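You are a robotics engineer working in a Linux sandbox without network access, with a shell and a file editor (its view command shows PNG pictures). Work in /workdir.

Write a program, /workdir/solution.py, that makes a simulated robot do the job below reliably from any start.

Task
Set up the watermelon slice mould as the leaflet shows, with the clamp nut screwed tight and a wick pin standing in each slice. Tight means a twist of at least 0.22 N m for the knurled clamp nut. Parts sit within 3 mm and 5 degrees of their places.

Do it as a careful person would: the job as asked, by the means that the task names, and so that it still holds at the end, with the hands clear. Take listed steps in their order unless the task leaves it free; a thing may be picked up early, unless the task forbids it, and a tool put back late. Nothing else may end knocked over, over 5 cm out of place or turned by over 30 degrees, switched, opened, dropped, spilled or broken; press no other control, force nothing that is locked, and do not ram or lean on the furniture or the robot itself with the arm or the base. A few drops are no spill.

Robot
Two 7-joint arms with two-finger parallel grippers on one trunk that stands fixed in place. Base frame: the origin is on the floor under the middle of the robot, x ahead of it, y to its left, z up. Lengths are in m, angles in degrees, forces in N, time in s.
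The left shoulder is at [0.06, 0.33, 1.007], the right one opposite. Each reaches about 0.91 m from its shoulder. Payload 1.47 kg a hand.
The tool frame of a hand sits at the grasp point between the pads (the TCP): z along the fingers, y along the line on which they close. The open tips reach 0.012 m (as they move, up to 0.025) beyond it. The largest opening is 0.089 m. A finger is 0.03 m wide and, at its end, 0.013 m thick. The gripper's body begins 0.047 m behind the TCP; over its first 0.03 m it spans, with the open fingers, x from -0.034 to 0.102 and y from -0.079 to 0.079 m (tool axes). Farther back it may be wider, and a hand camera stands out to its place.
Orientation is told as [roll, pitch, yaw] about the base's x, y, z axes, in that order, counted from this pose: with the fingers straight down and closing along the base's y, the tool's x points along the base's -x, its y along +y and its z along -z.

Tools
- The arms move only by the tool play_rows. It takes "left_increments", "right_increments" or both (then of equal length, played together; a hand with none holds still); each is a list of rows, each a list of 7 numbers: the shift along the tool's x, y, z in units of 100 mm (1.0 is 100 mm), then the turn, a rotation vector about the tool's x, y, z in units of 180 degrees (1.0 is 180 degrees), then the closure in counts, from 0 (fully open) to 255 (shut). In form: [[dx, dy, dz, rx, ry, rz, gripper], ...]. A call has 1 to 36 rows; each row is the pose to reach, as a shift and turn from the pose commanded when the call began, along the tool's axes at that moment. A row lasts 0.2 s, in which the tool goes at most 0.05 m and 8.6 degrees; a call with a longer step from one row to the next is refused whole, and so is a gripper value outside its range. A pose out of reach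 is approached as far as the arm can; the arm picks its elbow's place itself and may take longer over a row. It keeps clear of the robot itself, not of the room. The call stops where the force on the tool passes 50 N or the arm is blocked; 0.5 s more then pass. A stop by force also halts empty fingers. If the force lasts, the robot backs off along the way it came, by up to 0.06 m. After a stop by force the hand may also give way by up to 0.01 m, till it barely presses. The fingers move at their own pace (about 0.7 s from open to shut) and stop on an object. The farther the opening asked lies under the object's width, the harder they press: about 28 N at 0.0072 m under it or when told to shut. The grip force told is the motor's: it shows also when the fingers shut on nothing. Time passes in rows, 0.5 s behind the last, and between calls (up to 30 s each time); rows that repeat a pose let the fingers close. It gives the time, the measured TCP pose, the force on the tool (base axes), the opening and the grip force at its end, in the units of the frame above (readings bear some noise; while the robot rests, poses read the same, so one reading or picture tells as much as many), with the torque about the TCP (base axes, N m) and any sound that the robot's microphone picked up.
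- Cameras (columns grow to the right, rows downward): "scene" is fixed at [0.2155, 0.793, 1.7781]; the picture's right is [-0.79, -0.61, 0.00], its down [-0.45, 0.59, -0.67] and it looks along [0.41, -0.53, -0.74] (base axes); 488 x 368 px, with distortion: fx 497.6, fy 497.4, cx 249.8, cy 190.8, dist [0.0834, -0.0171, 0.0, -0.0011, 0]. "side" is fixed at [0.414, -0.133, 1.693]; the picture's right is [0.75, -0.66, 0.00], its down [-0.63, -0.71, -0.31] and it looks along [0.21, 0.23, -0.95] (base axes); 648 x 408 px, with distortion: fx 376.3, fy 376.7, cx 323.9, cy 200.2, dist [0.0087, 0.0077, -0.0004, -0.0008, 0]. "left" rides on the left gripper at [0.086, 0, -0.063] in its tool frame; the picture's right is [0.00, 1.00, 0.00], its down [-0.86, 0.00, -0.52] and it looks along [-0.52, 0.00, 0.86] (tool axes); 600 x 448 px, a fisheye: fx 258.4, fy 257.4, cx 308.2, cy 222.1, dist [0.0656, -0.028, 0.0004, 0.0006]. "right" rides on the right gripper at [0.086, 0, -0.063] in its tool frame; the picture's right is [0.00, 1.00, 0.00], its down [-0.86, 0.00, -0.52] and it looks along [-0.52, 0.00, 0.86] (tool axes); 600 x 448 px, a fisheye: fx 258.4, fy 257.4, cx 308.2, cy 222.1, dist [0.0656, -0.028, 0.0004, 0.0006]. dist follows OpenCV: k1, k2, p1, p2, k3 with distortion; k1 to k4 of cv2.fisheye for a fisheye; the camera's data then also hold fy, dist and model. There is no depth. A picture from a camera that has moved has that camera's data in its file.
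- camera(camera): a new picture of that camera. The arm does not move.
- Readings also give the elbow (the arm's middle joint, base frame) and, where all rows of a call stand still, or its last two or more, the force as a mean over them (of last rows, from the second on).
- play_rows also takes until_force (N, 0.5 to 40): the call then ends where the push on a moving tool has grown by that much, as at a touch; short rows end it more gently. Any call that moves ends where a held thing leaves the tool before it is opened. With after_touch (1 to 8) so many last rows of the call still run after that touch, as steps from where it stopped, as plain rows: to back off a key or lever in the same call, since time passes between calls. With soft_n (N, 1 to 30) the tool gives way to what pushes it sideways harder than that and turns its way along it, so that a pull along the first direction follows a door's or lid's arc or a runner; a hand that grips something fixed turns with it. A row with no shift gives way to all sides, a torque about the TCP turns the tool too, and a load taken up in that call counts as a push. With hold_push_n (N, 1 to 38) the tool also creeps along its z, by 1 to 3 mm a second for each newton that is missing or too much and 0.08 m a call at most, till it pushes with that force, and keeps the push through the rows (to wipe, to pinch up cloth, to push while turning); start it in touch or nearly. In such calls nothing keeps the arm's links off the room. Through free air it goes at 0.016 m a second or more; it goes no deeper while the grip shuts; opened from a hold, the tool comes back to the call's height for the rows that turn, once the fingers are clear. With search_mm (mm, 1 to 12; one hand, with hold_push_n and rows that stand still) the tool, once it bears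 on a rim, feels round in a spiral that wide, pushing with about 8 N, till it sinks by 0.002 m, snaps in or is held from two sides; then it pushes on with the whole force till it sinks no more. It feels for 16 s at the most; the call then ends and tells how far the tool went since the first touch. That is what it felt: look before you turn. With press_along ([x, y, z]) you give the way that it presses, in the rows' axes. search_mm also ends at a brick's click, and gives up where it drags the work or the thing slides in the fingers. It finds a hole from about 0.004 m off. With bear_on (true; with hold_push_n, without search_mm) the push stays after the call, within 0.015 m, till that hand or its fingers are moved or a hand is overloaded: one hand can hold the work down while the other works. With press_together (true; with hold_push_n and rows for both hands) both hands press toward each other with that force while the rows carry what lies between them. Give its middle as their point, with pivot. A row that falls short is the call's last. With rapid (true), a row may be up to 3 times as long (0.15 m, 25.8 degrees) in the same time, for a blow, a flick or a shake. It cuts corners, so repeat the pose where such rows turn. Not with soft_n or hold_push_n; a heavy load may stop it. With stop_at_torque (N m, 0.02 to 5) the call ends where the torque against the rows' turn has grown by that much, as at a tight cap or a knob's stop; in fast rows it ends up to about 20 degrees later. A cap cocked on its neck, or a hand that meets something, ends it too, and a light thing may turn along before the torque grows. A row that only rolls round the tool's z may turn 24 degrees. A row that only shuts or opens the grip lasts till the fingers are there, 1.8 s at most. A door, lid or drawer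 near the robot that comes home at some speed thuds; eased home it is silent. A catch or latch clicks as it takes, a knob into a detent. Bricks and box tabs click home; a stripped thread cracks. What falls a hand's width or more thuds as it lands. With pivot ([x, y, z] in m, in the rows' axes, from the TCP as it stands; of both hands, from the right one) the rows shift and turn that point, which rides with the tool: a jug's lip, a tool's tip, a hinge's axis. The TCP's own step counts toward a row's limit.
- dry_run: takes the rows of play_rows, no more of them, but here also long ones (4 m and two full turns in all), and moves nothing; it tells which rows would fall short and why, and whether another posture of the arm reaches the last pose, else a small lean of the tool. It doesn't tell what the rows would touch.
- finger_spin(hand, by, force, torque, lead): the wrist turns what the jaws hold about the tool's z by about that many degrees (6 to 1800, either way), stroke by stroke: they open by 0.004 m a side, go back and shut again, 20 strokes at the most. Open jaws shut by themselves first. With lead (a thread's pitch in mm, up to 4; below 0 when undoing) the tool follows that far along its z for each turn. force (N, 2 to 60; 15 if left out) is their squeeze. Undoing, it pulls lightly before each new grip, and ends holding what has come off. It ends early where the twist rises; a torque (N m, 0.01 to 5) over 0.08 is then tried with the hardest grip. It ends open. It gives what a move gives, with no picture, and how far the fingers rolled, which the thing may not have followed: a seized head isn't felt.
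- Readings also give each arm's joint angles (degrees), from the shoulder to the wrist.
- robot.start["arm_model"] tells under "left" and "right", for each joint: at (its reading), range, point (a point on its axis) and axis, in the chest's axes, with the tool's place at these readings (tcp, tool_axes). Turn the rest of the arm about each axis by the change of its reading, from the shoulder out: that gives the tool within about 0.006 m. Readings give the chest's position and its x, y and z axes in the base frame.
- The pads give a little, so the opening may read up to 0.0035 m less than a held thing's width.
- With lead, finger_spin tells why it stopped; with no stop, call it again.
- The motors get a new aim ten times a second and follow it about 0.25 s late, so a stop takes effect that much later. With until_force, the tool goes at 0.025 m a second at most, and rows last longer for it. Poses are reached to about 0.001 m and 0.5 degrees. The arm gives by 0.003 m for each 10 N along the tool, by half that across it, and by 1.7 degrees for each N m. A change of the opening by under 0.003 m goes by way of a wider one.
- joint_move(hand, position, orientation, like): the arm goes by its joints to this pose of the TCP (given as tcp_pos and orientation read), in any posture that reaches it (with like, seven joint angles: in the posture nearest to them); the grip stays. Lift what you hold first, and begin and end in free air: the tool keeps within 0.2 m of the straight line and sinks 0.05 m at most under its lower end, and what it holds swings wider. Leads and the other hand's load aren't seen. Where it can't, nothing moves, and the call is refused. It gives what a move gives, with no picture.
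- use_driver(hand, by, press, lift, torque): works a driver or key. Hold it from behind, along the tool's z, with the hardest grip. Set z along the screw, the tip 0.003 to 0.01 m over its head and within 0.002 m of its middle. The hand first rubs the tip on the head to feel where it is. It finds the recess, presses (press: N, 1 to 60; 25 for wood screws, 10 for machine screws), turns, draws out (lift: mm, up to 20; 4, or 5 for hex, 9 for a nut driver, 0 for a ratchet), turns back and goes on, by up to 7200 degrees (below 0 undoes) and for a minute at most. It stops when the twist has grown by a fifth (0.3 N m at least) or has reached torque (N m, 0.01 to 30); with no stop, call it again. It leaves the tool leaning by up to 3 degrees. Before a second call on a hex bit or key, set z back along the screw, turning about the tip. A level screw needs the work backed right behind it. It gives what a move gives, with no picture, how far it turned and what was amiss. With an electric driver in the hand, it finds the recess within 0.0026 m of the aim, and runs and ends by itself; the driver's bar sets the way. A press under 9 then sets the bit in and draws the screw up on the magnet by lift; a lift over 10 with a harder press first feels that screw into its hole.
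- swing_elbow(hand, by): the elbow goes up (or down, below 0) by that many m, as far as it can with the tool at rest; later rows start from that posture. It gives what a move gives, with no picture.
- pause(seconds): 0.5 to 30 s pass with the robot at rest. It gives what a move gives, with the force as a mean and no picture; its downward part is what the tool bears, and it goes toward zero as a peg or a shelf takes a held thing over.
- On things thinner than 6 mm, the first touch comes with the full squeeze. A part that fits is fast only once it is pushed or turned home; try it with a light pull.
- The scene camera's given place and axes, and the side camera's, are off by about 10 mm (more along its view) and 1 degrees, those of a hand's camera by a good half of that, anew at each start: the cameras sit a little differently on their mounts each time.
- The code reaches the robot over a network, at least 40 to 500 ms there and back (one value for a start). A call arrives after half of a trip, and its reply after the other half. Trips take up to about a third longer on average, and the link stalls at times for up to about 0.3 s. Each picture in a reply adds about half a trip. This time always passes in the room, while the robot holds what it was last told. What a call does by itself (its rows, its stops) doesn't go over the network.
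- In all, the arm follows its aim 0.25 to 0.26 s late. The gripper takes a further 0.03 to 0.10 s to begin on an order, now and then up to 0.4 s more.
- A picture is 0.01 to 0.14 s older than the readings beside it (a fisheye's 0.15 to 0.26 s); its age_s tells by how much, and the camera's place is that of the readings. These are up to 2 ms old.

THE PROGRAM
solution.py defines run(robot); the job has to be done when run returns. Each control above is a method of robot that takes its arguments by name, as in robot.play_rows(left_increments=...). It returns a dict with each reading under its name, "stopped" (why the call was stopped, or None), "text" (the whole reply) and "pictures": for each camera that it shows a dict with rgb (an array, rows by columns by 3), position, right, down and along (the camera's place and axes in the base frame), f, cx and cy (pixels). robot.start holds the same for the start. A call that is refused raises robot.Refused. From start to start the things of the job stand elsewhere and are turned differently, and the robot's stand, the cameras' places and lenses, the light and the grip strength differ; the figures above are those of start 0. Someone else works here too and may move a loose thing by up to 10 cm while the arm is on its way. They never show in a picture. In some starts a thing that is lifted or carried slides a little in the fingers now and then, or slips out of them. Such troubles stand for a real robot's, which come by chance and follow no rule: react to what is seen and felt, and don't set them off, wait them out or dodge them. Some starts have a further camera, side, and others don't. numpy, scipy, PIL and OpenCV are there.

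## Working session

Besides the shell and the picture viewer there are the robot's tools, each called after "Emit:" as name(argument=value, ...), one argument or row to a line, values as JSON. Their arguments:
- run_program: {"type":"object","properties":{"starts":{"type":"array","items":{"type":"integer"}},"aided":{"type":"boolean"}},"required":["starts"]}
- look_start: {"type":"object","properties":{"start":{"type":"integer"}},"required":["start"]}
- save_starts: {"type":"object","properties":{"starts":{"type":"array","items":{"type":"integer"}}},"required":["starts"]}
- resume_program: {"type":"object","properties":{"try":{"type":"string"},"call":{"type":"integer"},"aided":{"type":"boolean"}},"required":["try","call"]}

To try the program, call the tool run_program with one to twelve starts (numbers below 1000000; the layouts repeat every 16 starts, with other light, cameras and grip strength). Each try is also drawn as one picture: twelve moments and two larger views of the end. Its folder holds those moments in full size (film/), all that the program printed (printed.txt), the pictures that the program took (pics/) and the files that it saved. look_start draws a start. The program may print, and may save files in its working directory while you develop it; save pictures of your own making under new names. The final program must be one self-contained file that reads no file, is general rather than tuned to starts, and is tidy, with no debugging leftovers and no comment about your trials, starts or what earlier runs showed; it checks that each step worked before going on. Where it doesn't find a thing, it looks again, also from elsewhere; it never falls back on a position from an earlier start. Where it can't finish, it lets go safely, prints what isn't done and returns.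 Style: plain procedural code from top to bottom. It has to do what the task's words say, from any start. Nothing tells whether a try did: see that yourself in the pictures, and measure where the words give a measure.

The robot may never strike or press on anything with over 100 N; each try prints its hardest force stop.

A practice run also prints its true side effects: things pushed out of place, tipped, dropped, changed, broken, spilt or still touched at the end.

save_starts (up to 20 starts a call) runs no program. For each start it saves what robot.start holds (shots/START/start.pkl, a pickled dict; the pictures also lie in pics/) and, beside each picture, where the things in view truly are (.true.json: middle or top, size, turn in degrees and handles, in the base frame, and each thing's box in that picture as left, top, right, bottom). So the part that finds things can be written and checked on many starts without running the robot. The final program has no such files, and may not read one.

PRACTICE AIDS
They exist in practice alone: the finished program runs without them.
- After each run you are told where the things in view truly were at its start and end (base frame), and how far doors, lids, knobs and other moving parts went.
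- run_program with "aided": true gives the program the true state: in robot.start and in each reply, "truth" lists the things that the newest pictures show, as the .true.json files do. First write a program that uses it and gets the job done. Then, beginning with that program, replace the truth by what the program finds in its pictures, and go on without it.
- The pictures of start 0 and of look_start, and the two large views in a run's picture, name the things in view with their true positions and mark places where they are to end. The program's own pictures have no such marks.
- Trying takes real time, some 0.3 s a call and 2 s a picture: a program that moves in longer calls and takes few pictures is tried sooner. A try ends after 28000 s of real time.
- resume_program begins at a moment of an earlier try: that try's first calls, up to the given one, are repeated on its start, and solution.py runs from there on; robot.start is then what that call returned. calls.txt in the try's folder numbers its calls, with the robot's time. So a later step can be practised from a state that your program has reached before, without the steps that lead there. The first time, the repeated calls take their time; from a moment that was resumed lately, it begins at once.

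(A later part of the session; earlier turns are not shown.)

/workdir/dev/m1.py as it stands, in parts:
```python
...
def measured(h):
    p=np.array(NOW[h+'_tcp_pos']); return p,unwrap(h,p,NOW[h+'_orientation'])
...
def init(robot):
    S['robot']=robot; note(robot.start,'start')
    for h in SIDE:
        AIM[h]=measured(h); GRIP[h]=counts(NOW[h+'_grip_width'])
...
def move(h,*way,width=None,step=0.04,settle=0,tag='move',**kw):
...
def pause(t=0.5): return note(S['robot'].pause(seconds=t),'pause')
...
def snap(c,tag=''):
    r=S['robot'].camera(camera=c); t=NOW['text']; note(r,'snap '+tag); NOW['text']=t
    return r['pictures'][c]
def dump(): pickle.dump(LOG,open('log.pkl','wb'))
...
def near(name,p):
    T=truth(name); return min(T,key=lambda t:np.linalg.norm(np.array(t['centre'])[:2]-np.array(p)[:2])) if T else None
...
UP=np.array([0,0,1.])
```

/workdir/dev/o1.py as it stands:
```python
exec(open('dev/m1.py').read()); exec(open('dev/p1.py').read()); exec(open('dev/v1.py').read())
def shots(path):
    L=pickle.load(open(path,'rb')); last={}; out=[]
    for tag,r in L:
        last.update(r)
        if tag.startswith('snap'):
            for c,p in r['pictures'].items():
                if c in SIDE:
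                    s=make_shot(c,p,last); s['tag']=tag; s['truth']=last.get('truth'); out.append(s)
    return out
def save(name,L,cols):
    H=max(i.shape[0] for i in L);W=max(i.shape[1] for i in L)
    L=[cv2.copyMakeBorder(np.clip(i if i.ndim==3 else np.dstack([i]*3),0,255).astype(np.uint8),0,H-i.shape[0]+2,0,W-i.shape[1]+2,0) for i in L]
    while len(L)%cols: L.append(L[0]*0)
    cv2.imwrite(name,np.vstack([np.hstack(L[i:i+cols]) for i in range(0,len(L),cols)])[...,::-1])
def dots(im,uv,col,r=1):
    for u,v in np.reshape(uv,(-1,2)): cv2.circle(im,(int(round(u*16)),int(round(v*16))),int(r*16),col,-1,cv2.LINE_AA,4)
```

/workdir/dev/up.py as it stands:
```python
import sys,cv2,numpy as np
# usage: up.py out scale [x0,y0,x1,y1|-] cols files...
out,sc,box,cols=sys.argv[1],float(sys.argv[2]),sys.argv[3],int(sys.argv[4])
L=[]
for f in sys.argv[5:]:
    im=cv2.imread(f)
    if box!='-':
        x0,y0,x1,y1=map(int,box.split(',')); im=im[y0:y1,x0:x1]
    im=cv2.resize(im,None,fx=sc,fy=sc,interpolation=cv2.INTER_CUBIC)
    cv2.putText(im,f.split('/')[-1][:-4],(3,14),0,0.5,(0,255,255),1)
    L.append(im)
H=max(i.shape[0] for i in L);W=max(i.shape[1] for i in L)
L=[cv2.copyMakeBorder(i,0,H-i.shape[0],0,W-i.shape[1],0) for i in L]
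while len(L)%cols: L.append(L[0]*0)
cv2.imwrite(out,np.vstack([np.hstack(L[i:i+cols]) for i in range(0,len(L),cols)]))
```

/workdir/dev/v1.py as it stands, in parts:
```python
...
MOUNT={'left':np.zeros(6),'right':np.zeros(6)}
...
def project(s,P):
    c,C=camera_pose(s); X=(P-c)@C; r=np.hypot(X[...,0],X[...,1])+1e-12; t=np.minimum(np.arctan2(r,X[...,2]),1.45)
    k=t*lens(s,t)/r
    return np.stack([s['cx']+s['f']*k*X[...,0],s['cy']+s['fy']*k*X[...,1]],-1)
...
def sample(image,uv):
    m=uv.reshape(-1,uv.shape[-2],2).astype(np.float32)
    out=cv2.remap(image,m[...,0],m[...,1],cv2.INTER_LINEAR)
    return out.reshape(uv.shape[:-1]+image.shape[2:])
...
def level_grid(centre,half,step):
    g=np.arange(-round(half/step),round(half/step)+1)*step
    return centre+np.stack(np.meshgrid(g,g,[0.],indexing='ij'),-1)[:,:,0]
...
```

View /workdir/runs/015_start208/film.png

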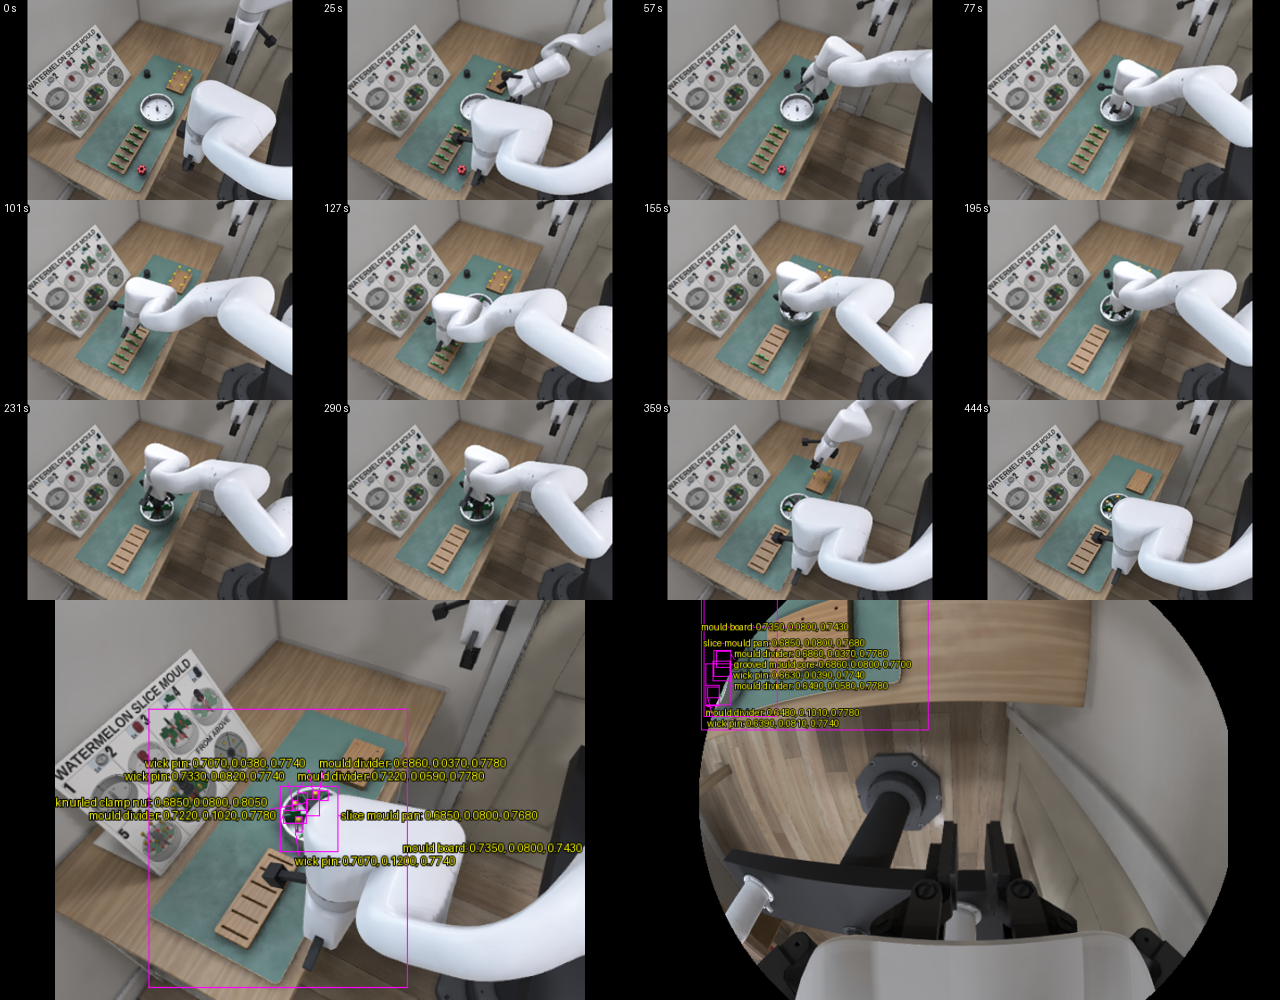

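```bash
cd /workdir; ls start0/pics shots | head -60; cat start0/pics/000_side.json | head -50; python3 - <<'E'
import json,glob
f=sorted(glob.glob('shots/0/pics/*true.json'))
print(f)
d=json.load(open(f[-1])); print(json.dumps(d)[:3000])
E
```

```text
shots:
0
1
10
100
1002
101
102
103
104
105
106
107
108
109
11
110
12
13
14
15
16
17
18
19
2
27
3
34
4
43
5
50
6
7
8
9

start0/pics:
000_left.json
000_left.png
000_right.json
000_right.png
000_scene.json
000_scene.png
000_side.json
000_side.png
{"position": [0.414, -0.133, 1.693], "right": [0.748, -0.6636, 0.0], "down": [-0.6303, -0.7105, -0.3129], "along": [0.2077, 0.2341, -0.9498], "f": 376.3, "cx": 323.9, "cy": 200.2, "fy": 376.7, "dist": [0.0087, 0.0077, -0.0004, -0.0008, 0], "model": "radial", "age_s": 0.028}['shots/0/pics/000_left.true.json', 'shots/0/pics/000_right.true.json', 'shots/0/pics/000_scene.true.json', 'shots/0/pics/000_side.true.json']
{"time_s": 0.0, "things": [{"name": "grooved mould core", "centre": [0.609, 0.356, 0.755], "size": [0.034, 0.034, 0.032], "yaw": 53.0, "tilt": 0, "foot_top_z": [0.739, 0.771], "box": [257, 126, 271, 142]}, {"name": "mould divider", "centre": [0.705, 0.385, 0.763], "size": [0.06, 0.002, 0.048], "yaw": 0.0, "tilt": 0, "foot_top_z": [0.739, 0.787], "box": [275, 99, 292, 115]}, {"name": "mould divider", "centre": [0.705, 0.349, 0.763], "size": [0.06, 0.002, 0.048], "yaw": 0.0, "tilt": 0, "foot_top_z": [0.739, 0.787], "box": [283, 107, 300, 123]}, {"name": "mould divider", "centre": [0.705, 0.313, 0.763], "size": [0.06, 0.002, 0.048], "yaw": 0.0, "tilt": 0, "foot_top_z": [0.739, 0.787], "box": [291, 115, 308, 132]}, {"name": "mould divider", "centre": [0.705, 0.277, 0.763], "size": [0.06, 0.002, 0.048], "yaw": 0.0, "tilt": 0, "foot_top_z": [0.739, 0.787], "box": [300, 124, 317,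 141]}, {"name": "mould divider", "centre": [0.705, 0.241, 0.763], "size": [0.06, 0.002, 0.048], "yaw": 0.0, "tilt": 0, "foot_top_z": [0.739, 0.787], "box": [308, 133, 326, 149]}, {"name": "mould divider", "centre": [0.705, 0.205, 0.763], "size": [0.06, 0.002, 0.048], "yaw": 0.0, "tilt": 0, "foot_top_z": [0.739, 0.787], "box": [317, 142, 334, 159]}, {"name": "wick pin", "centre": [0.634, -0.081, 0.769], "size": [0.012, 0.012, 0.06], "yaw": 0.0, "tilt": 2, "foot_top_z": [0.739, 0.799], "box": [379, 239, 385, 245]}, {"name": "wick pin", "centre": [0.636, -0.136, 0.769], "size": [0.012, 0.012, 0.06], "yaw": 0.0, "tilt": 2, "foot_top_z": [0.739, 0.799], "box": [394, 255, 401, 262]}, {"name": "wick pin", "centre": [0.635, -0.189, 0.769], "size": [0.012, 0.012, 0.06], "yaw": 0.0, "tilt": 2, "foot_top_z": [0.739, 0.799], "box": [410, 272, 417, 278]}, {"name": "wick pin", "centre": [0.695, -0.079, 0.769], "size": [0.012, 0.012, 0.06], "yaw": 0.0, "tilt": 2, "foot_top_z": [0.739, 0.799], "box": [396, 222, 402, 230]}, {"name": "wick pin", "centre": [0.695, -0.134, 0.769], "size": [0.012, 0.012, 0.06], "yaw": 0.0, "tilt": 2, "foot_top_z": [0.739, 0.799], "box": [411, 238, 418, 246]}, {"name": "wick pin", "centre": [0.694, -0.19, 0.769], "size": [0.012, 0.012, 0.06], "yaw": 0.0, "tilt": 2, "foot_top_z": [0.739, 0.799], "box": [427, 257, 434, 263]}, {"name": "knurled clamp nut", "centre": [0.842, -0.103, 0.758], "size": [0.038, 0.038, 0.038], "yaw": 138.0, "tilt": 0, "foot_top_z": [0.739, 0.777], "box": [433, 191, 451, 208]}]}
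```

```bash
cd /workdir; ls v | head -100; ls runs/015_start208/pics | head -100 | tr '\n' ' '
```

```text
V.pkl
V2.pkl
a.png
b.png
scenes.png
000_left.json 000_left.png 000_right.json 000_right.png 000_scene.json 000_scene.png 000_side.json 000_side.png 008_left.json 008_left.png 012_right.json 012_right.png 014_right.json 014_right.png 017_right.json 017_right.png 019_right.json 019_right.png 022_right.json 022_right.png 026_left.json 026_left.png 028_left.json 028_left.png 031_left.json 031_left.png 033_left.json 033_left.png 036_left.json 036_left.png 037_scene.json 037_scene.png 039_left.json 039_left.png 045_left.json 045_left.png 048_left.json 048_left.png 054_left.json 054_left.png 056_left.json 056_left.png 062_left.json 062_left.png 065_left.json 065_left.png 071_left.json 071_left.png 074_left.json 074_left.png 079_left.json 079_left.png 082_left.json 082_left.png 085_left.json 085_left.png 093_left.json 093_left.png 095_left.json 095_left.png 101_left.json 101_left.png 103_left.json 103_left.png 109_left.json 109_left.png 111_left.json 111_left.png 117_left.json 117_left.png 119_left.json 119_left.png 125_left.json 125_left.png 127_left.json 127_left.png 133_left.json 133_left.png 135_left.json 135_left.png 141_left.json 141_left.png 143_left.json 143_left.png 149_left.json 149_left.png 151_left.json 151_left.png 157_left.json 157_left.png 158_scene.json 158_scene.png 161_right.json 161_right.png 167_right.json 167_right.png 169_right.json 169_right.png 174_right.json 174_right.png 
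```

```bash
cd /workdir; python3 dev/up.py v/a.png 2 - 1 runs/015_start208/pics/008_left.png; ls runs/00[5-7]_start3/pics | tr '\n' ' '
```

```text
runs/005_start3/pics: 000_left.json 000_left.png 000_right.json 000_right.png 000_scene.json 000_scene.png 000_side.json 000_side.png 008_left.json 008_left.png 012_left.json 012_left.png 015_left.json 015_left.png 022_left.json 022_left.png 026_left.json 026_left.png 029_left.json 029_left.png 036_left.json 036_left.png 040_left.json 040_left.png 043_left.json 043_left.png 050_left.json 050_left.png 054_left.json 054_left.png 058_left.json 058_left.png 065_left.json 065_left.png 075_right.json 075_right.png 078_right.json 078_right.png 082_right.json 082_right.png 089_right.json 089_right.png 092_right.json 092_right.png 096_right.json 096_right.png 103_right.json 103_right.png 106_right.json 106_right.png 110_right.json 110_right.png 117_right.json 117_right.png 121_right.json 121_right.png  runs/006_start3/pics: 000_left.json 000_left.png 000_right.json 000_right.png 000_scene.json 000_scene.png 000_side.json 000_side.png 055_left.json 055_left.png 060_left.json 060_left.png 065_left.json 065_left.png 070_left.json 070_left.png 075_left.json 075_left.png 080_left.json 080_left.png 085_left.json 085_left.png  runs/007_start3/pics: 000_left.json 000_left.png 000_right.json 000_right.png 000_scene.json 000_scene.png 000_side.json 000_side.png 004_left.json 004_left.png 006_left.json 006_left.png 009_left.json 009_left.png 016_right.json 016_right.png 020_right.json 020_right.png 022_right.json 022_right.png 025_right.json 025_right.png 
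```

View /workdir/v/a.png

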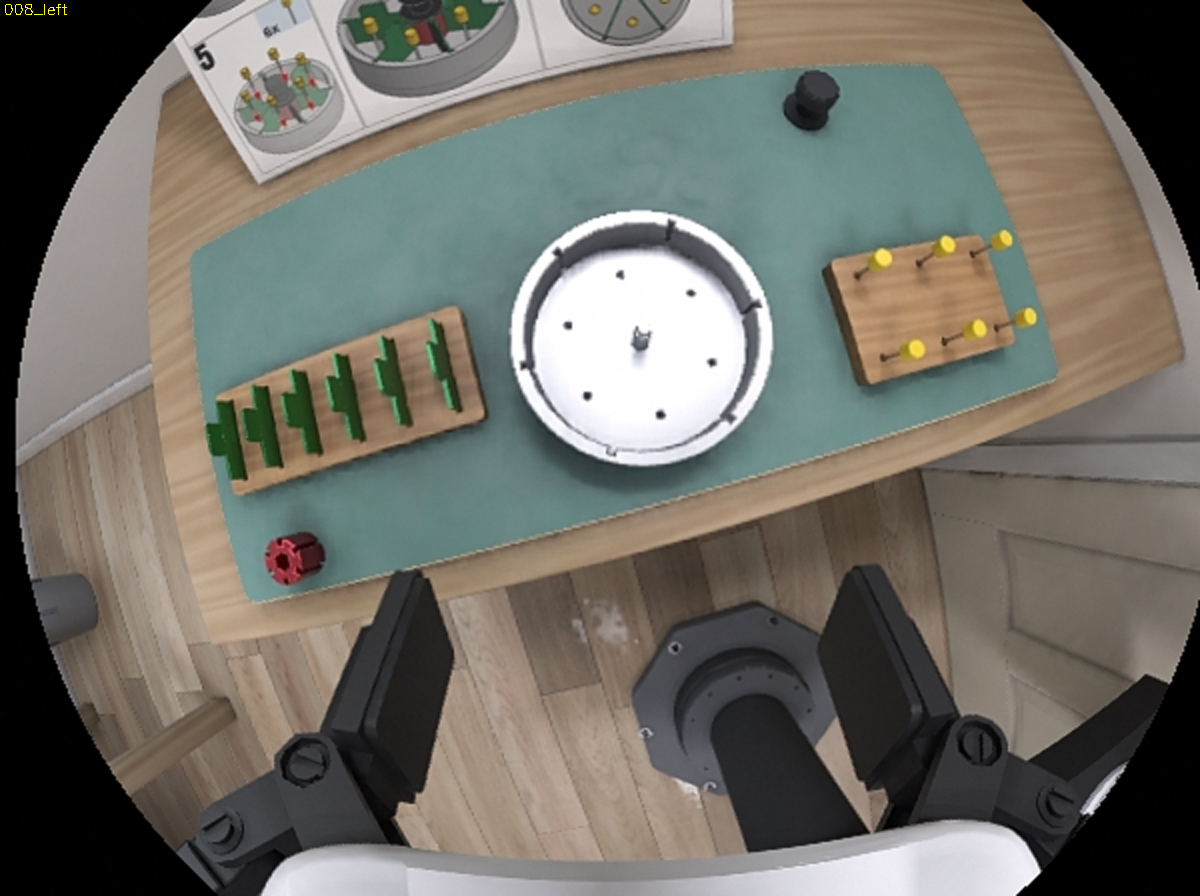

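```bash
cd /workdir; grep -n " 32[3-9]\.[0-9] s" runs/015_start208/calls.txt; cat > dev/e11.py <<'E'
def run(robot):
    init(robot); h='left'
    def st(s):
        pause(0.6); t=near('pin',[0.709,0.1216]); q,b=measured(h)
        print(s,q,b.round(1),NOW[h+'_contact_force'],NOW[h+'_grip_width'],t['centre'],t['tilt'],t['yaw'],t['foot_top_z'])
    snap(h); st('start'); p,a=AIM[h]
    for d in (0.002,0.005,0.008):
        move(h,(p-d*UP,a),step=0.002,settle=1); st('press %g'%d)
    move(h,(p+0.0005*UP,a),step=0.002,settle=1); st('back')
    move(h,(p+0.004*UP,a),step=0.002,settle=1); st('pull')
    move(h,(p,a),step=0.002,settle=1); st('down')
    for dx,dy in((0,0),(0.001,0),(0.001,0.001),(0,0.001),(0.002,0.001),(0.002,0.002)):
        move(h,(p+[dx,dy,0],a),step=0.002,settle=1); st('held %g %g'%(dx,dy))
        move(h,width=0.017); st('  open'); pause(3); snap(h); st('  later')
        move(h,width=0.0); st('  shut')
    dump()
E
cat dev/m1.py dev/e11.py > solution.py
```

```text
200:200 323.7 s play_rows
201:201 323.8 s camera
202:202 324.9 s play_rows
203:203 326.8 s play_rows
204:204 327.7 s play_rows
205:205 329.1 s play_rows
206:206 329.2 s camera
```

Emit:
resume_program(
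  try="015_start208",
  call=203,
  aided=true,
)

```text
start 208: the program crashed; ended at 330 s after 4 calls; force stops 0; side effects: mould pin3 is still touched; picture: runs/016_start208/film.png
truly, at the start (base frame, m): grooved mould core middle [0.609, 0.356, 0.755], turned 53.0 degrees; mould divider middle [0.705, 0.385, 0.763], turned 0.0 degrees; mould divider middle [0.705, 0.349, 0.763], turned 0.0 degrees; mould divider middle [0.705, 0.313, 0.763], turned 0.0 degrees; mould divider middle [0.705, 0.277, 0.763], turned 0.0 degrees; mould divider middle [0.705, 0.241, 0.763], turned 0.0 degrees; mould divider middle [0.705, 0.205, 0.763], turned 0.0 degrees; wick pin middle [0.634, -0.081, 0.769], turned 0.0 degrees; wick pin middle [0.636, -0.136, 0.769], turned 0.0 degrees; wick pin middle [0.635, -0.189, 0.769], turned 0.0 degrees; wick pin middle [0.695, -0.079, 0.769], turned 0.0 degrees; wick pin middle [0.695, -0.134, 0.769], turned 0.0 degrees; wick pin middle [0.694, -0.19, 0.769], turned 0.0 degrees; knurled clamp nut middle [0.842, -0.103, 0.758], turned 138.0 degrees; slice mould pan middle [0.685, 0.08, 0.768], turned -90.0 degrees; mould board middle [0.735, 0.08, 0.743], turned -90.0 degrees
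truly, at the end (base frame, m): grooved mould core middle [0.685, 0.08, 0.77], turned 26.0 degrees; mould divider middle [0.705, 0.385, 0.763], turned 0.0 degrees; mould divider middle [0.705, 0.349, 0.763], turned 0.0 degrees; mould divider middle [0.705, 0.313, 0.763], turned 0.0 degrees; mould divider middle [0.722, 0.101, 0.778], turned 31.0 degrees; mould divider middle [0.722, 0.058, 0.778], turned -29.0 degrees; mould divider middle [0.684, 0.037, 0.778], turned -90.0 degrees; wick pin middle [0.634, -0.081, 0.769], turned 0.0 degrees; wick pin middle [0.636, -0.136, 0.769], turned 0.0 degrees; wick pin middle [0.635, -0.189, 0.769], turned 0.0 degrees; wick pin middle [0.707, 0.121, 0.774], turned 61.0 degrees; wick pin middle [0.695, -0.134, 0.769], turned 0.0 degrees; wick pin middle [0.694, -0.19, 0.769], turned 0.0 degrees; knurled clamp nut middle [0.685, 0.08, 0.812], turned -177.0 degrees; slice mould pan middle [0.685, 0.08, 0.768], turned -90.0 degrees; mould board middle [0.735, 0.08, 0.743], turned -90.0 degrees
start [0.7076 0.1206 0.8183] [  0.   17.1 210.5] [1.0, 0.5, 2.6] 0.0121 [0.708, 0.121, 0.774] 2 61.0 [0.744, 0.804]
press 0.002 [0.7077 0.1213 0.8157] [ -0.1  17.  210.5] [0.0, 0.4, -0.2] 0.0121 [0.707, 0.121, 0.774] 6 61.0 [0.743, 0.805]
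Traceback (most recent call last):
  File "solution.py", line 75, in run
    move(h,(p-d*UP,a),step=0.002,settle=1); st('press %g'%d)
    ~~~~^^^^^^^^^^^^^^^^^^^^^^^^^^^^^^^^^^
  File "solution.py", line 33, in move
    poses+=[within_reach(h,p0+(p-p0)*k/n,a0+(a-a0)*k/n) for k in range(1,n)]+[(p,a)]; p0,a0=p,a
            ~~~~~~~~~~~~^^^^^^^^^^^^^^^^^^^^^^^^^^^^^^^
  File "solution.py", line 17, in within_reach
    def within_reach(h,p,a): return p-max(0,stretch(h,p,a)-0.647)*flat(azimuth(h,p)),a
                                                                  ^^^^
NameError: name 'flat' is not defined. Did you mean: 'float'?
```

```bash
cd /workdir; sed -i "s/init(robot); h='left'/init(robot); h='left'; GRIP[h]=255./" dev/e11.py; cat dev/m1.py dev/p1.py dev/e11.py > solution.py
```

```text
(no output)
```

Emit:
resume_program(
  try="015_start208",
  call=203,
  aided=true,
)

```text
start 208: the program ran to its end; ended at 410 s after 68 calls; force stops 0; side effects: mould pin3 is still touched; picture: runs/017_start208/film.png
truly, at the start (base frame, m): grooved mould core middle [0.609, 0.356, 0.755], turned 53.0 degrees; mould divider middle [0.705, 0.385, 0.763], turned 0.0 degrees; mould divider middle [0.705, 0.349, 0.763], turned 0.0 degrees; mould divider middle [0.705, 0.313, 0.763], turned 0.0 degrees; mould divider middle [0.705, 0.277, 0.763], turned 0.0 degrees; mould divider middle [0.705, 0.241, 0.763], turned 0.0 degrees; mould divider middle [0.705, 0.205, 0.763], turned 0.0 degrees; wick pin middle [0.634, -0.081, 0.769], turned 0.0 degrees; wick pin middle [0.636, -0.136, 0.769], turned 0.0 degrees; wick pin middle [0.635, -0.189, 0.769], turned 0.0 degrees; wick pin middle [0.695, -0.079, 0.769], turned 0.0 degrees; wick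 pin middle [0.695, -0.134, 0.769], turned 0.0 degrees; wick pin middle [0.694, -0.19, 0.769], turned 0.0 degrees; knurled clamp nut middle [0.842, -0.103, 0.758], turned 138.0 degrees; slice mould pan middle [0.685, 0.08, 0.768], turned -90.0 degrees; mould board middle [0.735, 0.08, 0.743], turned -90.0 degrees
truly, at the end (base frame, m): grooved mould core middle [0.685, 0.08, 0.77], turned 30.0 degrees; mould divider middle [0.705, 0.385, 0.763], turned 0.0 degrees; mould divider middle [0.705, 0.349, 0.763], turned 0.0 degrees; mould divider middle [0.705, 0.313, 0.763], turned 0.0 degrees; mould divider middle [0.722, 0.102, 0.778], turned 29.0 degrees; mould divider middle [0.721, 0.059, 0.778], turned -30.0 degrees; mould divider middle [0.685, 0.037, 0.778], turned -90.0 degrees; wick pin middle [0.634, -0.081, 0.769], turned 0.0 degrees; wick pin middle [0.636, -0.136, 0.769], turned 0.0 degrees; wick pin middle [0.635, -0.189, 0.769], turned 0.0 degrees; wick pin middle [0.707, 0.121, 0.774], turned 63.0 degrees; wick pin middle [0.695, -0.134, 0.769], turned 0.0 degrees; wick pin middle [0.694, -0.19, 0.769], turned 0.0 degrees; knurled clamp nut middle [0.685, 0.08, 0.812], turned -177.0 degrees; slice mould pan middle [0.685, 0.08, 0.768], turned -90.0 degrees; mould board middle [0.735, 0.08, 0.743], turned -90.0 degrees
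17 ] [  0.   17.1 210.5] [0.2, 0.5, -0.1] 0.0123 [0.708, 0.121, 0.774] 1 61.0 [0.744, 0.804]
held 0.001 0 [0.7085 0.1214 0.8172] [  0.   17.  210.5] [-1.1, -0.1, -0.1] 0.0123 [0.709, 0.122, 0.774] 1 61.0 [0.744, 0.804]
  open [0.7085 0.1214 0.8172] [  0.   17.  210.5] [-0.2, 0.1, 0.1] 0.017 [0.709, 0.123, 0.774] 3 61.0 [0.744, 0.804]
  later [0.7085 0.1215 0.8172] [  0.   17.  210.5] [-0.1, 0.4, -0.2] 0.017 [0.709, 0.123, 0.774] 3 60.0 [0.744, 0.804]
  shut [0.7085 0.1214 0.8172] [  0.   17.  210.5] [0.2, 0.2, 0.2] 0.0122 [0.709, 0.122, 0.774] 0 60.0 [0.744, 0.804]
held 0.001 0.001 [0.7087 0.122  0.8171] [  0.1  16.9 210.5] [0.1, -0.8, -0.1] 0.0122 [0.709, 0.122, 0.774] 0 60.0 [0.744, 0.804]
  open [0.7087 0.122  0.8171] [  0.1  16.9 210.5] [0.6, -0.1, 0.3] 0.0166 [0.708, 0.12, 0.774] 4 62.0 [0.744, 0.804]
  later [0.7087 0.122  0.8171] [  0.1  16.9 210.5] [0.0, -0.5, -1.0] 0.0166 [0.708, 0.12, 0.774] 4 62.0 [0.744, 0.804]
  shut [0.7087 0.122  0.8171] [  0.1  16.9 210.5] [-0.1, -0.7, 0.2] 0.012 [0.708, 0.121, 0.774] 3 63.0 [0.744, 0.804]
held 0 0.001 [0.7082 0.122  0.8172] [  0.2  17.  210.5] [0.0, -0.9, 0.0] 0.012 [0.707, 0.121, 0.774] 4 63.0 [0.744, 0.805]
  open [0.7082 0.1221 0.8172] [  0.2  17.  210.5] [0.1, -0.5, 0.4] 0.0169 [0.707, 0.121, 0.774] 6 63.0 [0.743, 0.805]
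  later [0.7083 0.1221 0.8172] [  0.2  17.  210.5] [-0.5, -0.9, 0.0] 0.0169 [0.707, 0.121, 0.774] 6 63.0 [0.743, 0.805]
  shut [0.7083 0.1221 0.8172] [  0.2  17.  210.5] [-0.4, 0.0, -0.4] 0.0123 [0.707, 0.121, 0.774] 5 63.0 [0.743, 0.805]
held 0.002 0.001 [0.7095 0.1218 0.8172] [  0.   16.8 210.5] [-1.1, 0.2, -0.1] 0.0123 [0.707, 0.12, 0.774] 5 63.0 [0.743, 0.805]
  open [0.7095 0.1218 0.8173] [  0.1  16.8 210.5] [-0.6, 0.1, 0.6] 0.0165 [0.707, 0.12, 0.774] 6 63.0 [0.743, 0.805]
  later [0.7095 0.1219 0.8173] [  0.1  16.8 210.5] [-1.5, 0.1, -0.9] 0.0165 [0.707, 0.12, 0.774] 6 63.0 [0.743, 0.805]
  shut [0.7095 0.1219 0.8172] [  0.1  16.8 210.5] [0.7, 0.6, 0.2] 0.0122 [0.707, 0.12, 0.774] 6 63.0 [0.743, 0.805]
held 0.002 0.002 [0.7099 0.1226 0.8173] [  0.2  16.7 210.5] [-0.4, -1.4, 0.2] 0.0122 [0.707, 0.121, 0.774] 5 63.0 [0.743, 0.805]
  open [0.7098 0.123  0.8174] [  0.2  17.2 210.6] [0.3, -0.7, 0.4] 0.0167 [0.707, 0.121, 0.774] 6 63.0 [0.743, 0.805]
  later [0.7098 0.123  0.8174] [  0.2  17.2 210.6] [0.5, -0.1, 0.1] 0.0167 [0.707, 0.121, 0.774] 6 63.0 [0.743, 0.805]
  shut [0.7097 0.123  0.8174] [  0.2  17.2 210.6] [-0.8, 0.1, -0.1] 0.0121 [0.707, 0.121, 0.774] 5 63.0 [0.743, 0.805]
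```

```bash
cd /workdir; head -14 runs/017_start208/printed.txt; ls runs/017_start208/pics | tail
```

```text
start [0.7076 0.1206 0.8183] [  0.   17.1 210.5] [1.0, 0.5, 2.6] 0.0121 [0.708, 0.121, 0.774] 2 61.0 [0.744, 0.804]
press 0.002 [0.7078 0.1204 0.8183] [  0.   17.1 210.5] [-0.3, -0.5, 5.4] 0.0121 [0.709, 0.121, 0.774] 2 61.0 [0.744, 0.804]
press 0.005 [0.7087 0.121  0.8181] [  0.2  17.2 210.5] [-0.5, 0.4, 8.4] 0.0121 [0.709, 0.121, 0.774] 1 61.0 [0.744, 0.804]
press 0.008 [0.7093 0.1208 0.8182] [  0.2  17.4 210.6] [-1.2, 0.8, 12.0] 0.0121 [0.71, 0.121, 0.774] 1 61.0 [0.744, 0.804]
back [0.7078 0.1212 0.818 ] [  0.   17.  210.5] [0.2, 0.3, 1.0] 0.0121 [0.708, 0.121, 0.774] 1 61.0 [0.744, 0.804]
pull [0.7079 0.1213 0.8213] [  0.   17.  210.5] [-0.7, 0.5, -0.6] 0.0121 [0.708, 0.122, 0.777] 1 61.0 [0.747, 0.807]
down [0.7079 0.121  0.818 ] [  0.   17.1 210.5] [0.6, -0.3, 1.5] 0.0121 [0.708, 0.121, 0.774] 1 61.0 [0.744, 0.804]
held 0 0 [0.7079 0.121  0.818 ] [  0.   17.1 210.5] [0.7, -0.3, 2.5] 0.0121 [0.708, 0.121, 0.774] 1 61.0 [0.744, 0.804]
  open [0.7079 0.1211 0.817 ] [  0.   17.1 210.5] [0.6, -0.1, -0.3] 0.0169 [0.708, 0.122, 0.774] 1 61.0 [0.744, 0.804]
  later [0.7079 0.1211 0.817 ] [  0.   17.1 210.5] [-0.2, 0.1, 0.6] 0.0169 [0.708, 0.122, 0.774] 1 61.0 [0.744, 0.804]
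  shut [0.7079 0.1211 0.817 ] [  0.   17.1 210.5] [0.2, 0.5, -0.1] 0.0123 [0.708, 0.121, 0.774] 1 61.0 [0.744, 0.804]
held 0.001 0 [0.7085 0.1214 0.8172] [  0.   17.  210.5] [-1.1, -0.1, -0.1] 0.0123 [0.709, 0.122, 0.774] 1 61.0 [0.744, 0.804]
  open [0.7085 0.1214 0.8172] [  0.   17.  210.5] [-0.2, 0.1, 0.1] 0.017 [0.709, 0.123, 0.774] 3 61.0 [0.744, 0.804]
  later [0.7085 0.1215 0.8172] [  0.   17.  210.5] [-0.1, 0.4, -0.2] 0.017 [0.709, 0.123, 0.774] 3 60.0 [0.744, 0.804]
271_left.json
271_left.png
280_left.json
280_left.png
290_left.json
290_left.png
299_left.json
299_left.png
309_left.json
309_left.png
```

```bash
cd /workdir; cat > /tmp/a.py <<'E'
exec(open('dev/o1.py').read())
V=shots('runs/015_start208/log.pkl')
for i,s in enumerate(V): print(i,s['hand'],s['tag'],end='; ')
x=np.array([4.8288,-4.6635,-0.667,-1.6931,3.1232,8.932,2.4567,-3.7749,-13.5684,7.9309,10.3601,-0.328])/1000
MOUNT.update(left=x[:6],right=x[6:])
L=[]
for i in (1,6,13,18):
    s=V[i]; G=level_grid(np.array([.685,.08,.754]),.06,.0002)[::-1,::-1]
    L.append(sample(s['rgb'],project(s,G)))
save('v/a.png',L,2)
E
python3 /tmp/a.py
```

```text
0 left snap survey; 1 right snap cal; 2 right snap cal; 3 right snap cal; 4 right snap cal; 5 right snap cal; 6 left snap cal; 7 left snap cal; 8 left snap cal; 9 left snap cal; 10 left snap cal; 11 left snap core pre; 12 left snap core lift; 13 left snap core hover; 14 left snap core left; 15 left snap divider pre; 16 left snap divider lift; 17 left snap divider hover; 18 left snap divider left; 19 left snap divider pre; 20 left snap divider lift; 21 left snap divider hover; 22 left snap divider blocked; 23 left snap divider left; 24 left snap divider pre; 25 left snap divider lift; 26 left snap divider hover; 27 left snap divider left; 28 left snap divider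 pre; 29 left snap divider lift; 30 left snap divider hover; 31 left snap divider left; 32 left snap divider pre; 33 left snap divider lift; 34 left snap divider hover; 35 left snap divider left; 36 left snap divider pre; 37 left snap divider lift; 38 left snap divider hover; 39 left snap divider left; 40 right snap nut pre; 41 right snap nut lift; 42 right snap nut hover; 43 right snap nut left; 44 left snap nut tight; 45 left snap pin pre; 46 left snap pin lift; 47 left snap pin hover; 48 left snap pin left; 49 left snap pin pre; 50 left snap pin lift; 51 left snap pin hover; 52 left snap pin left; 53 right snap pin pre; 54 right snap pin lift; 55 right snap pin hover; 56 right snap pin left; 57 right snap pin pre; 58 right snap pin lift; 59 right snap pin hover; 60 right snap pin blocked; 61 right snap pin left; 62 right snap pin pre; 63 right snap pin lift; 64 right snap pin hover; 65 right snap pin blocked; 66 right snap pin left; 67 right snap pin pre; 68 right snap pin lift; 69 right snap pin hover; 70 right snap pin blocked; 71 right snap pin left; 
```

View /workdir/v/a.png

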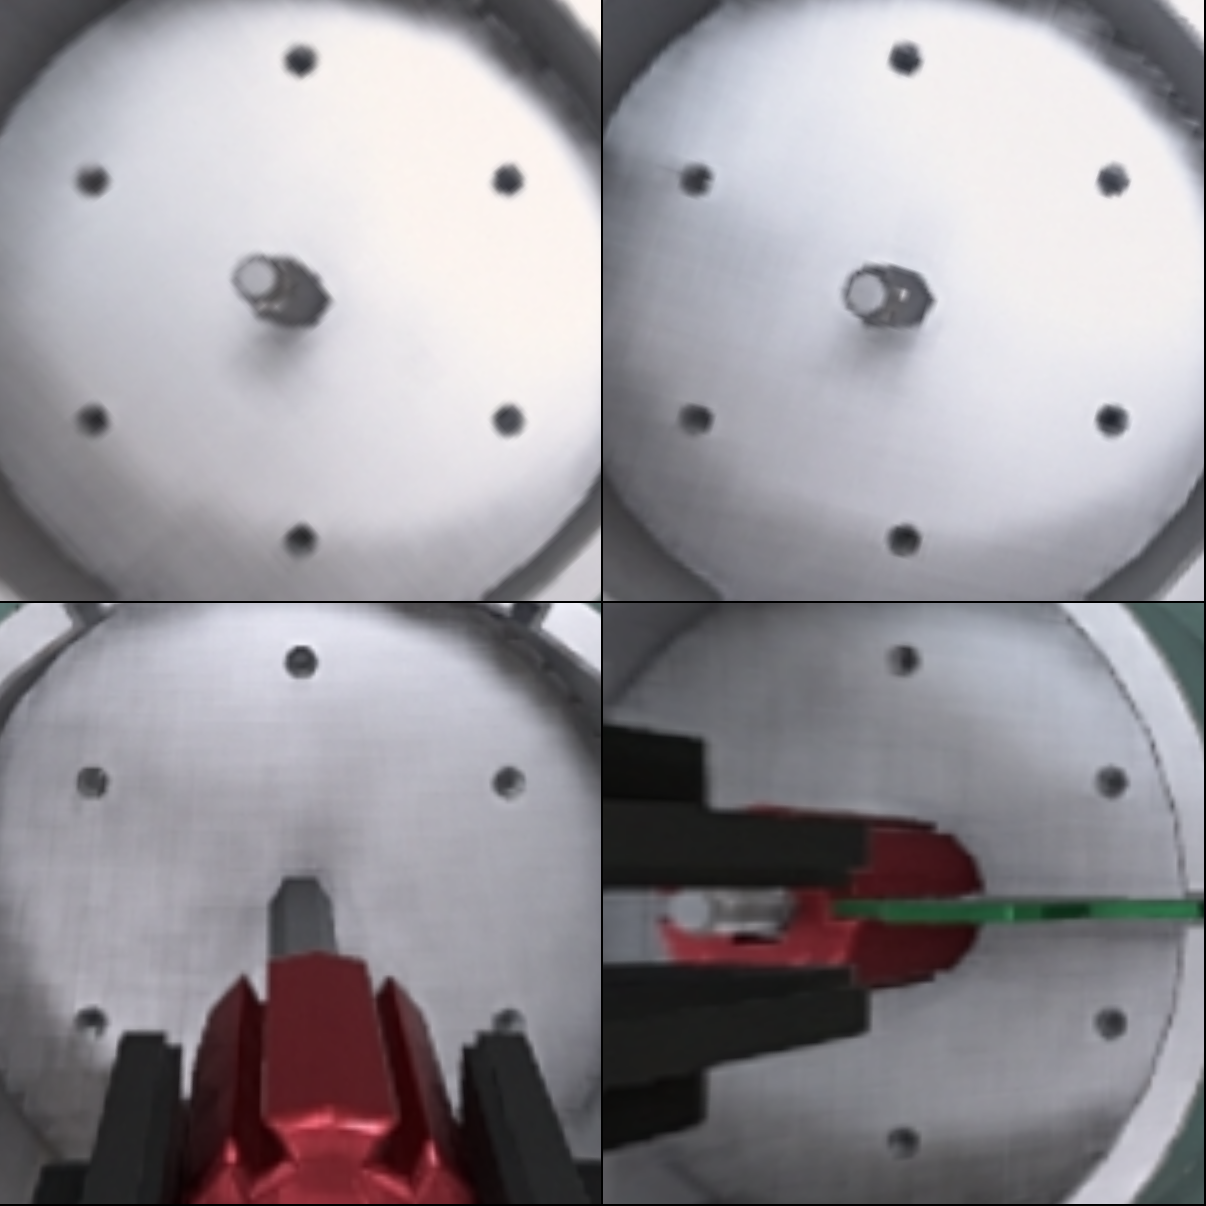

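```bash
cd /workdir; for k in 201 203 205; do echo == $k; grep -v "^cal \|^    0\.[0-9]* \[" runs/015_start$k/printed.txt | sed 's/M \[[^]]*\]//; s/\["stopped in row \([0-9]*\).*/STOP\1/' | cut -c1-150 | grep -B7 -A12 -m1 "blocked" ; done; head -12 runs/015_start201/calls.txt
```

```text
== 201
lift t 106.6 [0.6543 0.2421 0.8656] [  0.1   2.9 180.1] err [0.1 1.1 0.8] F [-0.4, 0.2, -0.1]  w 0.0023 25.5 ['stops so far: 1']
    truth divider [0.655, 0.242, 0.838] yaw 0.0 tilt 0 in tool [-0.7  0.1 27.6]
hover t 108.9 [0.6726 0.0595 0.8443] [  0.    3.3 150.2] err [ 1.1  0.9 -0.8] F [0.6, 0.9, -0.3]  w 0.0023 24.5 ['stops so far: 1']
    truth divider [0.673, 0.059, 0.817] yaw -30.0 tilt 0 in tool [-1.   0.2 27.3]
    pan [635.4253  79.8446   1.686 ] 69 [0 4 5] [[0.635, 0.08, 0.768]]
down t 111.8 [0.6725 0.0591 0.8346] [  0.    3.3 150.2] err [0.6 0.2 0. ] F [-1.2, 0.7, 0.4]  w 0.0023 25.3 ['stops so far: 1', "stopped in row 5 (lef
    truth divider [0.673, 0.059, 0.808] yaw -30.0 tilt 0 in tool [-1.  -0.2 26.6]
!! blocked 0.029500505345493977
down t 116.9 [0.6705 0.0598 0.812 ] [ -0.1   2.9 150.2] err [ 0.3 -0.   0. ] F [0.3, -0.5, -1.3]  w 0.0023 24.0 ['stops so far: 1', "stopped in row 14
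    truth divider [0.671, 0.059, 0.785] yaw -30.0 tilt 0 in tool [-0.5  0.5 27. ]
!! blocked 0.0069005053454940235
down t 121.6 [0.6743 0.0573 0.8368] [ -0.1   2.9 150.2] err [ 0.6 -0.6  0. ] F [-0.9, -0.3, 0.8]  w 0.0023 24.3 ['stops so far: 1', "stopped in row 4 
    truth divider [0.675, 0.057, 0.81] yaw -30.0 tilt 0 in tool [-0.6 -0.  26.8]
!! blocked 0.03170050534549396
down t 124.8 [0.6717 0.0565 0.8369] [ -0.1   2.9 150.2] err [ 0.8 -0.6  0. ] F [1.0, -0.4, -0.5]  w 0.0023 25.0 ['stops so far: 1', "stopped in row 4 
    truth divider [0.673, 0.056, 0.81] yaw -30.0 tilt 0 in tool [ 0.  -0.2 26.9]
!! blocked 0.031800505345493946
down t 128.2 [0.6746 0.0603 0.8367] [ -0.1   2.9 150.2] err [ 1.7 -0.3  0. ] F [-0.5, 0.5, 0.4]  w 0.0023 25.2 ['stops so far: 1', "stopped in row 4 (
    truth divider [0.676, 0.06, 0.81] yaw -30.0 tilt 0 in tool [ 0.  -0.4 26.7]
!! blocked 0.03160050534549397
== 203
lift t 68.6 [0.6742 0.305  0.8495] [  0.    9.9 192.1] err [-0.3  0.5 -2. ] F [-0.2, -0.7, -0.5]  w 0.0338 28.3 []
    truth core [0.677, 0.306, 0.828] yaw -18.0 tilt 0 in tool [-0.8 -0.4 21.7]
hover t 71.2 [0.7315 0.0802 0.8421] [  0.   10.  179.9] err [-1.3  0.2 -0.8] F [0.2, -0.2, 0.2]  w 0.0338 27.9 []
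    truth core [0.734, 0.08, 0.82] yaw -30.0 tilt 0 in tool [-1.4  0.2 22.2]
    pan [735.0194  80.083    0.8337] 90 [0 1 4 5] [[0.735, 0.08, 0.768]]
down t 75.1 [0.7332 0.0796 0.8192] [  0.   10.  179.9] err [ 0.4 -0.5  0. ] F [-1.0, 0.2, -0.3]  w 0.0338 27.7 STOP10
    truth core [0.735, 0.08, 0.797] yaw -30.0 tilt 0 in tool [-2.1 -0.4 22.2]
!! blocked 0.027329331467320528
down t 80.3 [0.732  0.0798 0.8183] [ -0.1  10.2 179.9] err [ 1.2 -0.3  0. ] F [3.2, 0.1, -1.2]  w 0.0338 27.5 STOP11
    truth core [0.734, 0.08, 0.796] yaw -30.0 tilt 0 in tool [-2.  -0.2 22.3]
!! blocked 0.026429331467320516
down t 85.7 [0.7337 0.0796 0.821 ] [  0.   10.  179.9] err [-1.1 -0.5  0. ] F [-0.1, 0.2, -0.3]  w 0.0338 27.8 STOP10
    truth core [0.736, 0.08, 0.799] yaw -30.0 tilt 0 in tool [-1.6 -0.4 22.1]
!! blocked 0.02912933146732044
down t 91.4 [0.7327 0.0793 0.8112] [ -0.2   9.9 179.9] err [-0.1  1.2  0. ] F [-1.8, 3.6, -0.9]  w 0.0338 28.1 STOP13
    truth core [0.735, 0.079, 0.789] yaw -30.0 tilt 0 in tool [-1.6  0.4 22.3]
!! blocked 0.01932933146732052
down t 97.1 [0.7327 0.0822 0.823 ] [  0.   10.  179.9] err [-0.1  0.1  0. ] F [0.3, 0.3, 0.4]  w 0.0338 27.9 STOP9
    truth core [0.735, 0.082, 0.801] yaw -30.0 tilt 0 in tool [-1.6  0.2 22.1]
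!! blocked 0.031129331467320442
== 205
lift t 67.0 [0.5759 0.2542 0.8257] [  0.1  10.1 196.1] err [ 0.4 -1.1 -0.4] F [0.2, 0.3, -0.1]  w 0.0337 27.6 []
    truth core [0.579, 0.255, 0.803] yaw 106.0 tilt 0 in tool [-0.8  0.1 22.9]
hover t 69.1 [0.6275 0.1341 0.8241] [ -0.1  10.  174.2] err [-0.8  2.3  5.9] F [-7.2, 6.3, 9.6]  w 0.0337 28.1 []
    truth core [0.631, 0.134, 0.801] yaw 84.0 tilt 1 in tool [-0.6 -0.2 23.4]
    pan [ 630.4156  126.3852 -106.5142] 37 [] [[0.643, 0.118, 0.768]]
down t 71.7 [0.6294 0.1338 0.8195] [ -0.4  10.  174. ] err [2.3 7.1 0. ] F [-2.1, 1.6, 2.4]  w 0.034 28.2 STOP4
    truth core [0.63, 0.134, 0.8] yaw 81.0 tilt 4 in tool [-2.8 -0.1 19.3]
!! blocked 0.05228205526813967
down t 74.8 [0.6286 0.1344 0.8194] [ -0.3  10.3 174.1] err [3.5 7.4 0. ] F [-0.7, -0.6, 0.5]  w 0.034 27.9 STOP2
    truth core [0.63, 0.134, 0.8] yaw 81.0 tilt 4 in tool [-2.1  0.4 19.3]
!! blocked 0.05218205526813968
down t 77.9 [0.6312 0.1353 0.82  ] [ -0.1   9.8 173.9] err [2.1 8.8 0. ] F [-3.4, 1.0, 1.4]  w 0.034 27.8 STOP2
    truth core [0.632, 0.135, 0.801] yaw 81.0 tilt 3 in tool [-2.4  0.2 18.9]
!! blocked 0.052782055268139616
down t 81.1 [0.63   0.1345 0.8198] [ -0.4  10.  174.2] err [3.1 9.7 0. ] F [-1.2, 2.5, 0.5]  w 0.034 28.4 STOP2
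    truth core [0.631, 0.135, 0.801] yaw 81.0 tilt 4 in tool [-2.3 -0.5 18.7]
!! blocked 0.05258205526813964
down t 84.3 [0.6304 0.1349 0.8198] [  0.   10.  173.9] err [3.1 6.2 0. ] F [-4.5, 1.2, 1.9]  w 0.034 27.6 STOP2
    truth core [0.631, 0.135, 0.8] yaw 81.0 tilt 4 in tool [-2.9 -0.2 19.6]
!! blocked 0.05258205526813964
1 1.1 s play_rows
2 2.4 s play_rows
3 5.9 s joint_move
4 9.8 s joint_move
5 10.8 s play_rows
6 10.9 s camera
7 13.6 s play_rows
8 17.4 s play_rows
9 17.4 s camera
10 21.4 s play_rows
11 21.5 s camera
12 24.6 s play_rows
```

```bash
cd /workdir; cat > /tmp/a.py <<'E'
import pickle,numpy as np
for k in (201,211):
    L=pickle.load(open(f'runs/015_start{k}/log.pkl','rb'))
    print(k,[ (h,L[0][1][h+'_tcp_pos'],L[0][1][h+'_orientation']) for h in ('left','right')])
    for i,(tag,r) in enumerate(L):
        t=r.get('text','')
        if ('stop' in t and 'as was asked' not in t) or 'reach' in t or 'stretch' in t:
            print(i,tag,r.get('stopped'),[l for l in t.split('\n') if not l.startswith(('chest',))][:12]); break
E
python3 /tmp/a.py | cut -c1-1200
```

```text
201 [('left', [0.5587, 0.3626, 0.9937], [0.0, 0.0, 0.1]), ('right', [0.4365, -0.1536, 1.0237], [0.0, 0.0, 0.0])]
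2 in stopped in row 4 (right hand): the arm was blocked (forearm on something outside); the commanded pose is now the measured one ['time: 2.4', 'left_tcp_pos: [0.5591, 0.36, 1.0196]', 'left_orientation: [0.0, 0.0, 0.1]', 'left_contact_force: [-0.2, 0.2, -0.2]', 'left_moment: [0.03, -0.01, 0.01]', 'left_grip_width: 0.0885', 'left_finger_force: 0.1', 'left_joint angles: [-71.2, 56.7, 104.7, 98.8, -54.5, 97.2, -145.6]', 'left_elbow: [0.1848, 0.54, 1.182]', 'right_tcp_pos: [0.4376, -0.2111, 1.0204]', 'right_orientation: [-0.1, 0.0, 0.2]', 'right_contact_force: [1.1, 0.5, 0.2]']
211 [('left', [0.3892, 0.2504, 1.0838], [0.0, 0.0, 0.0]), ('right', [0.4356, -0.1563, 1.0047], [0.0, 0.0, 0.0])]
2 in stopped in row 4 (right hand): the arm was blocked (forearm on something outside); the commanded pose is now the measured one ['time: 2.8', 'left_tcp_pos: [0.441, 0.262, 1.0188]', 'left_orientation: [0.0, 0.0, 0.0]', 'left_contact_force: [0.0, 0.1, -0.3]', 'left_moment: [0.02, -0.01, -0.01]', 'left_grip_width: 0.0888', 'left_finger_force: 0.0', 'left_joint angles: [80.3, -36.5, -55.4, 124.5, -29.8, 79.8, -143.2]', 'left_elbow: [0.0784, 0.485, 1.2581]', 'right_tcp_pos: [0.4401, -0.2134, 1.0133]', 'right_orientation: [-0.1, 0.0, 0.1]', 'right_contact_force: [-0.5, -0.1, -0.7]']
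```

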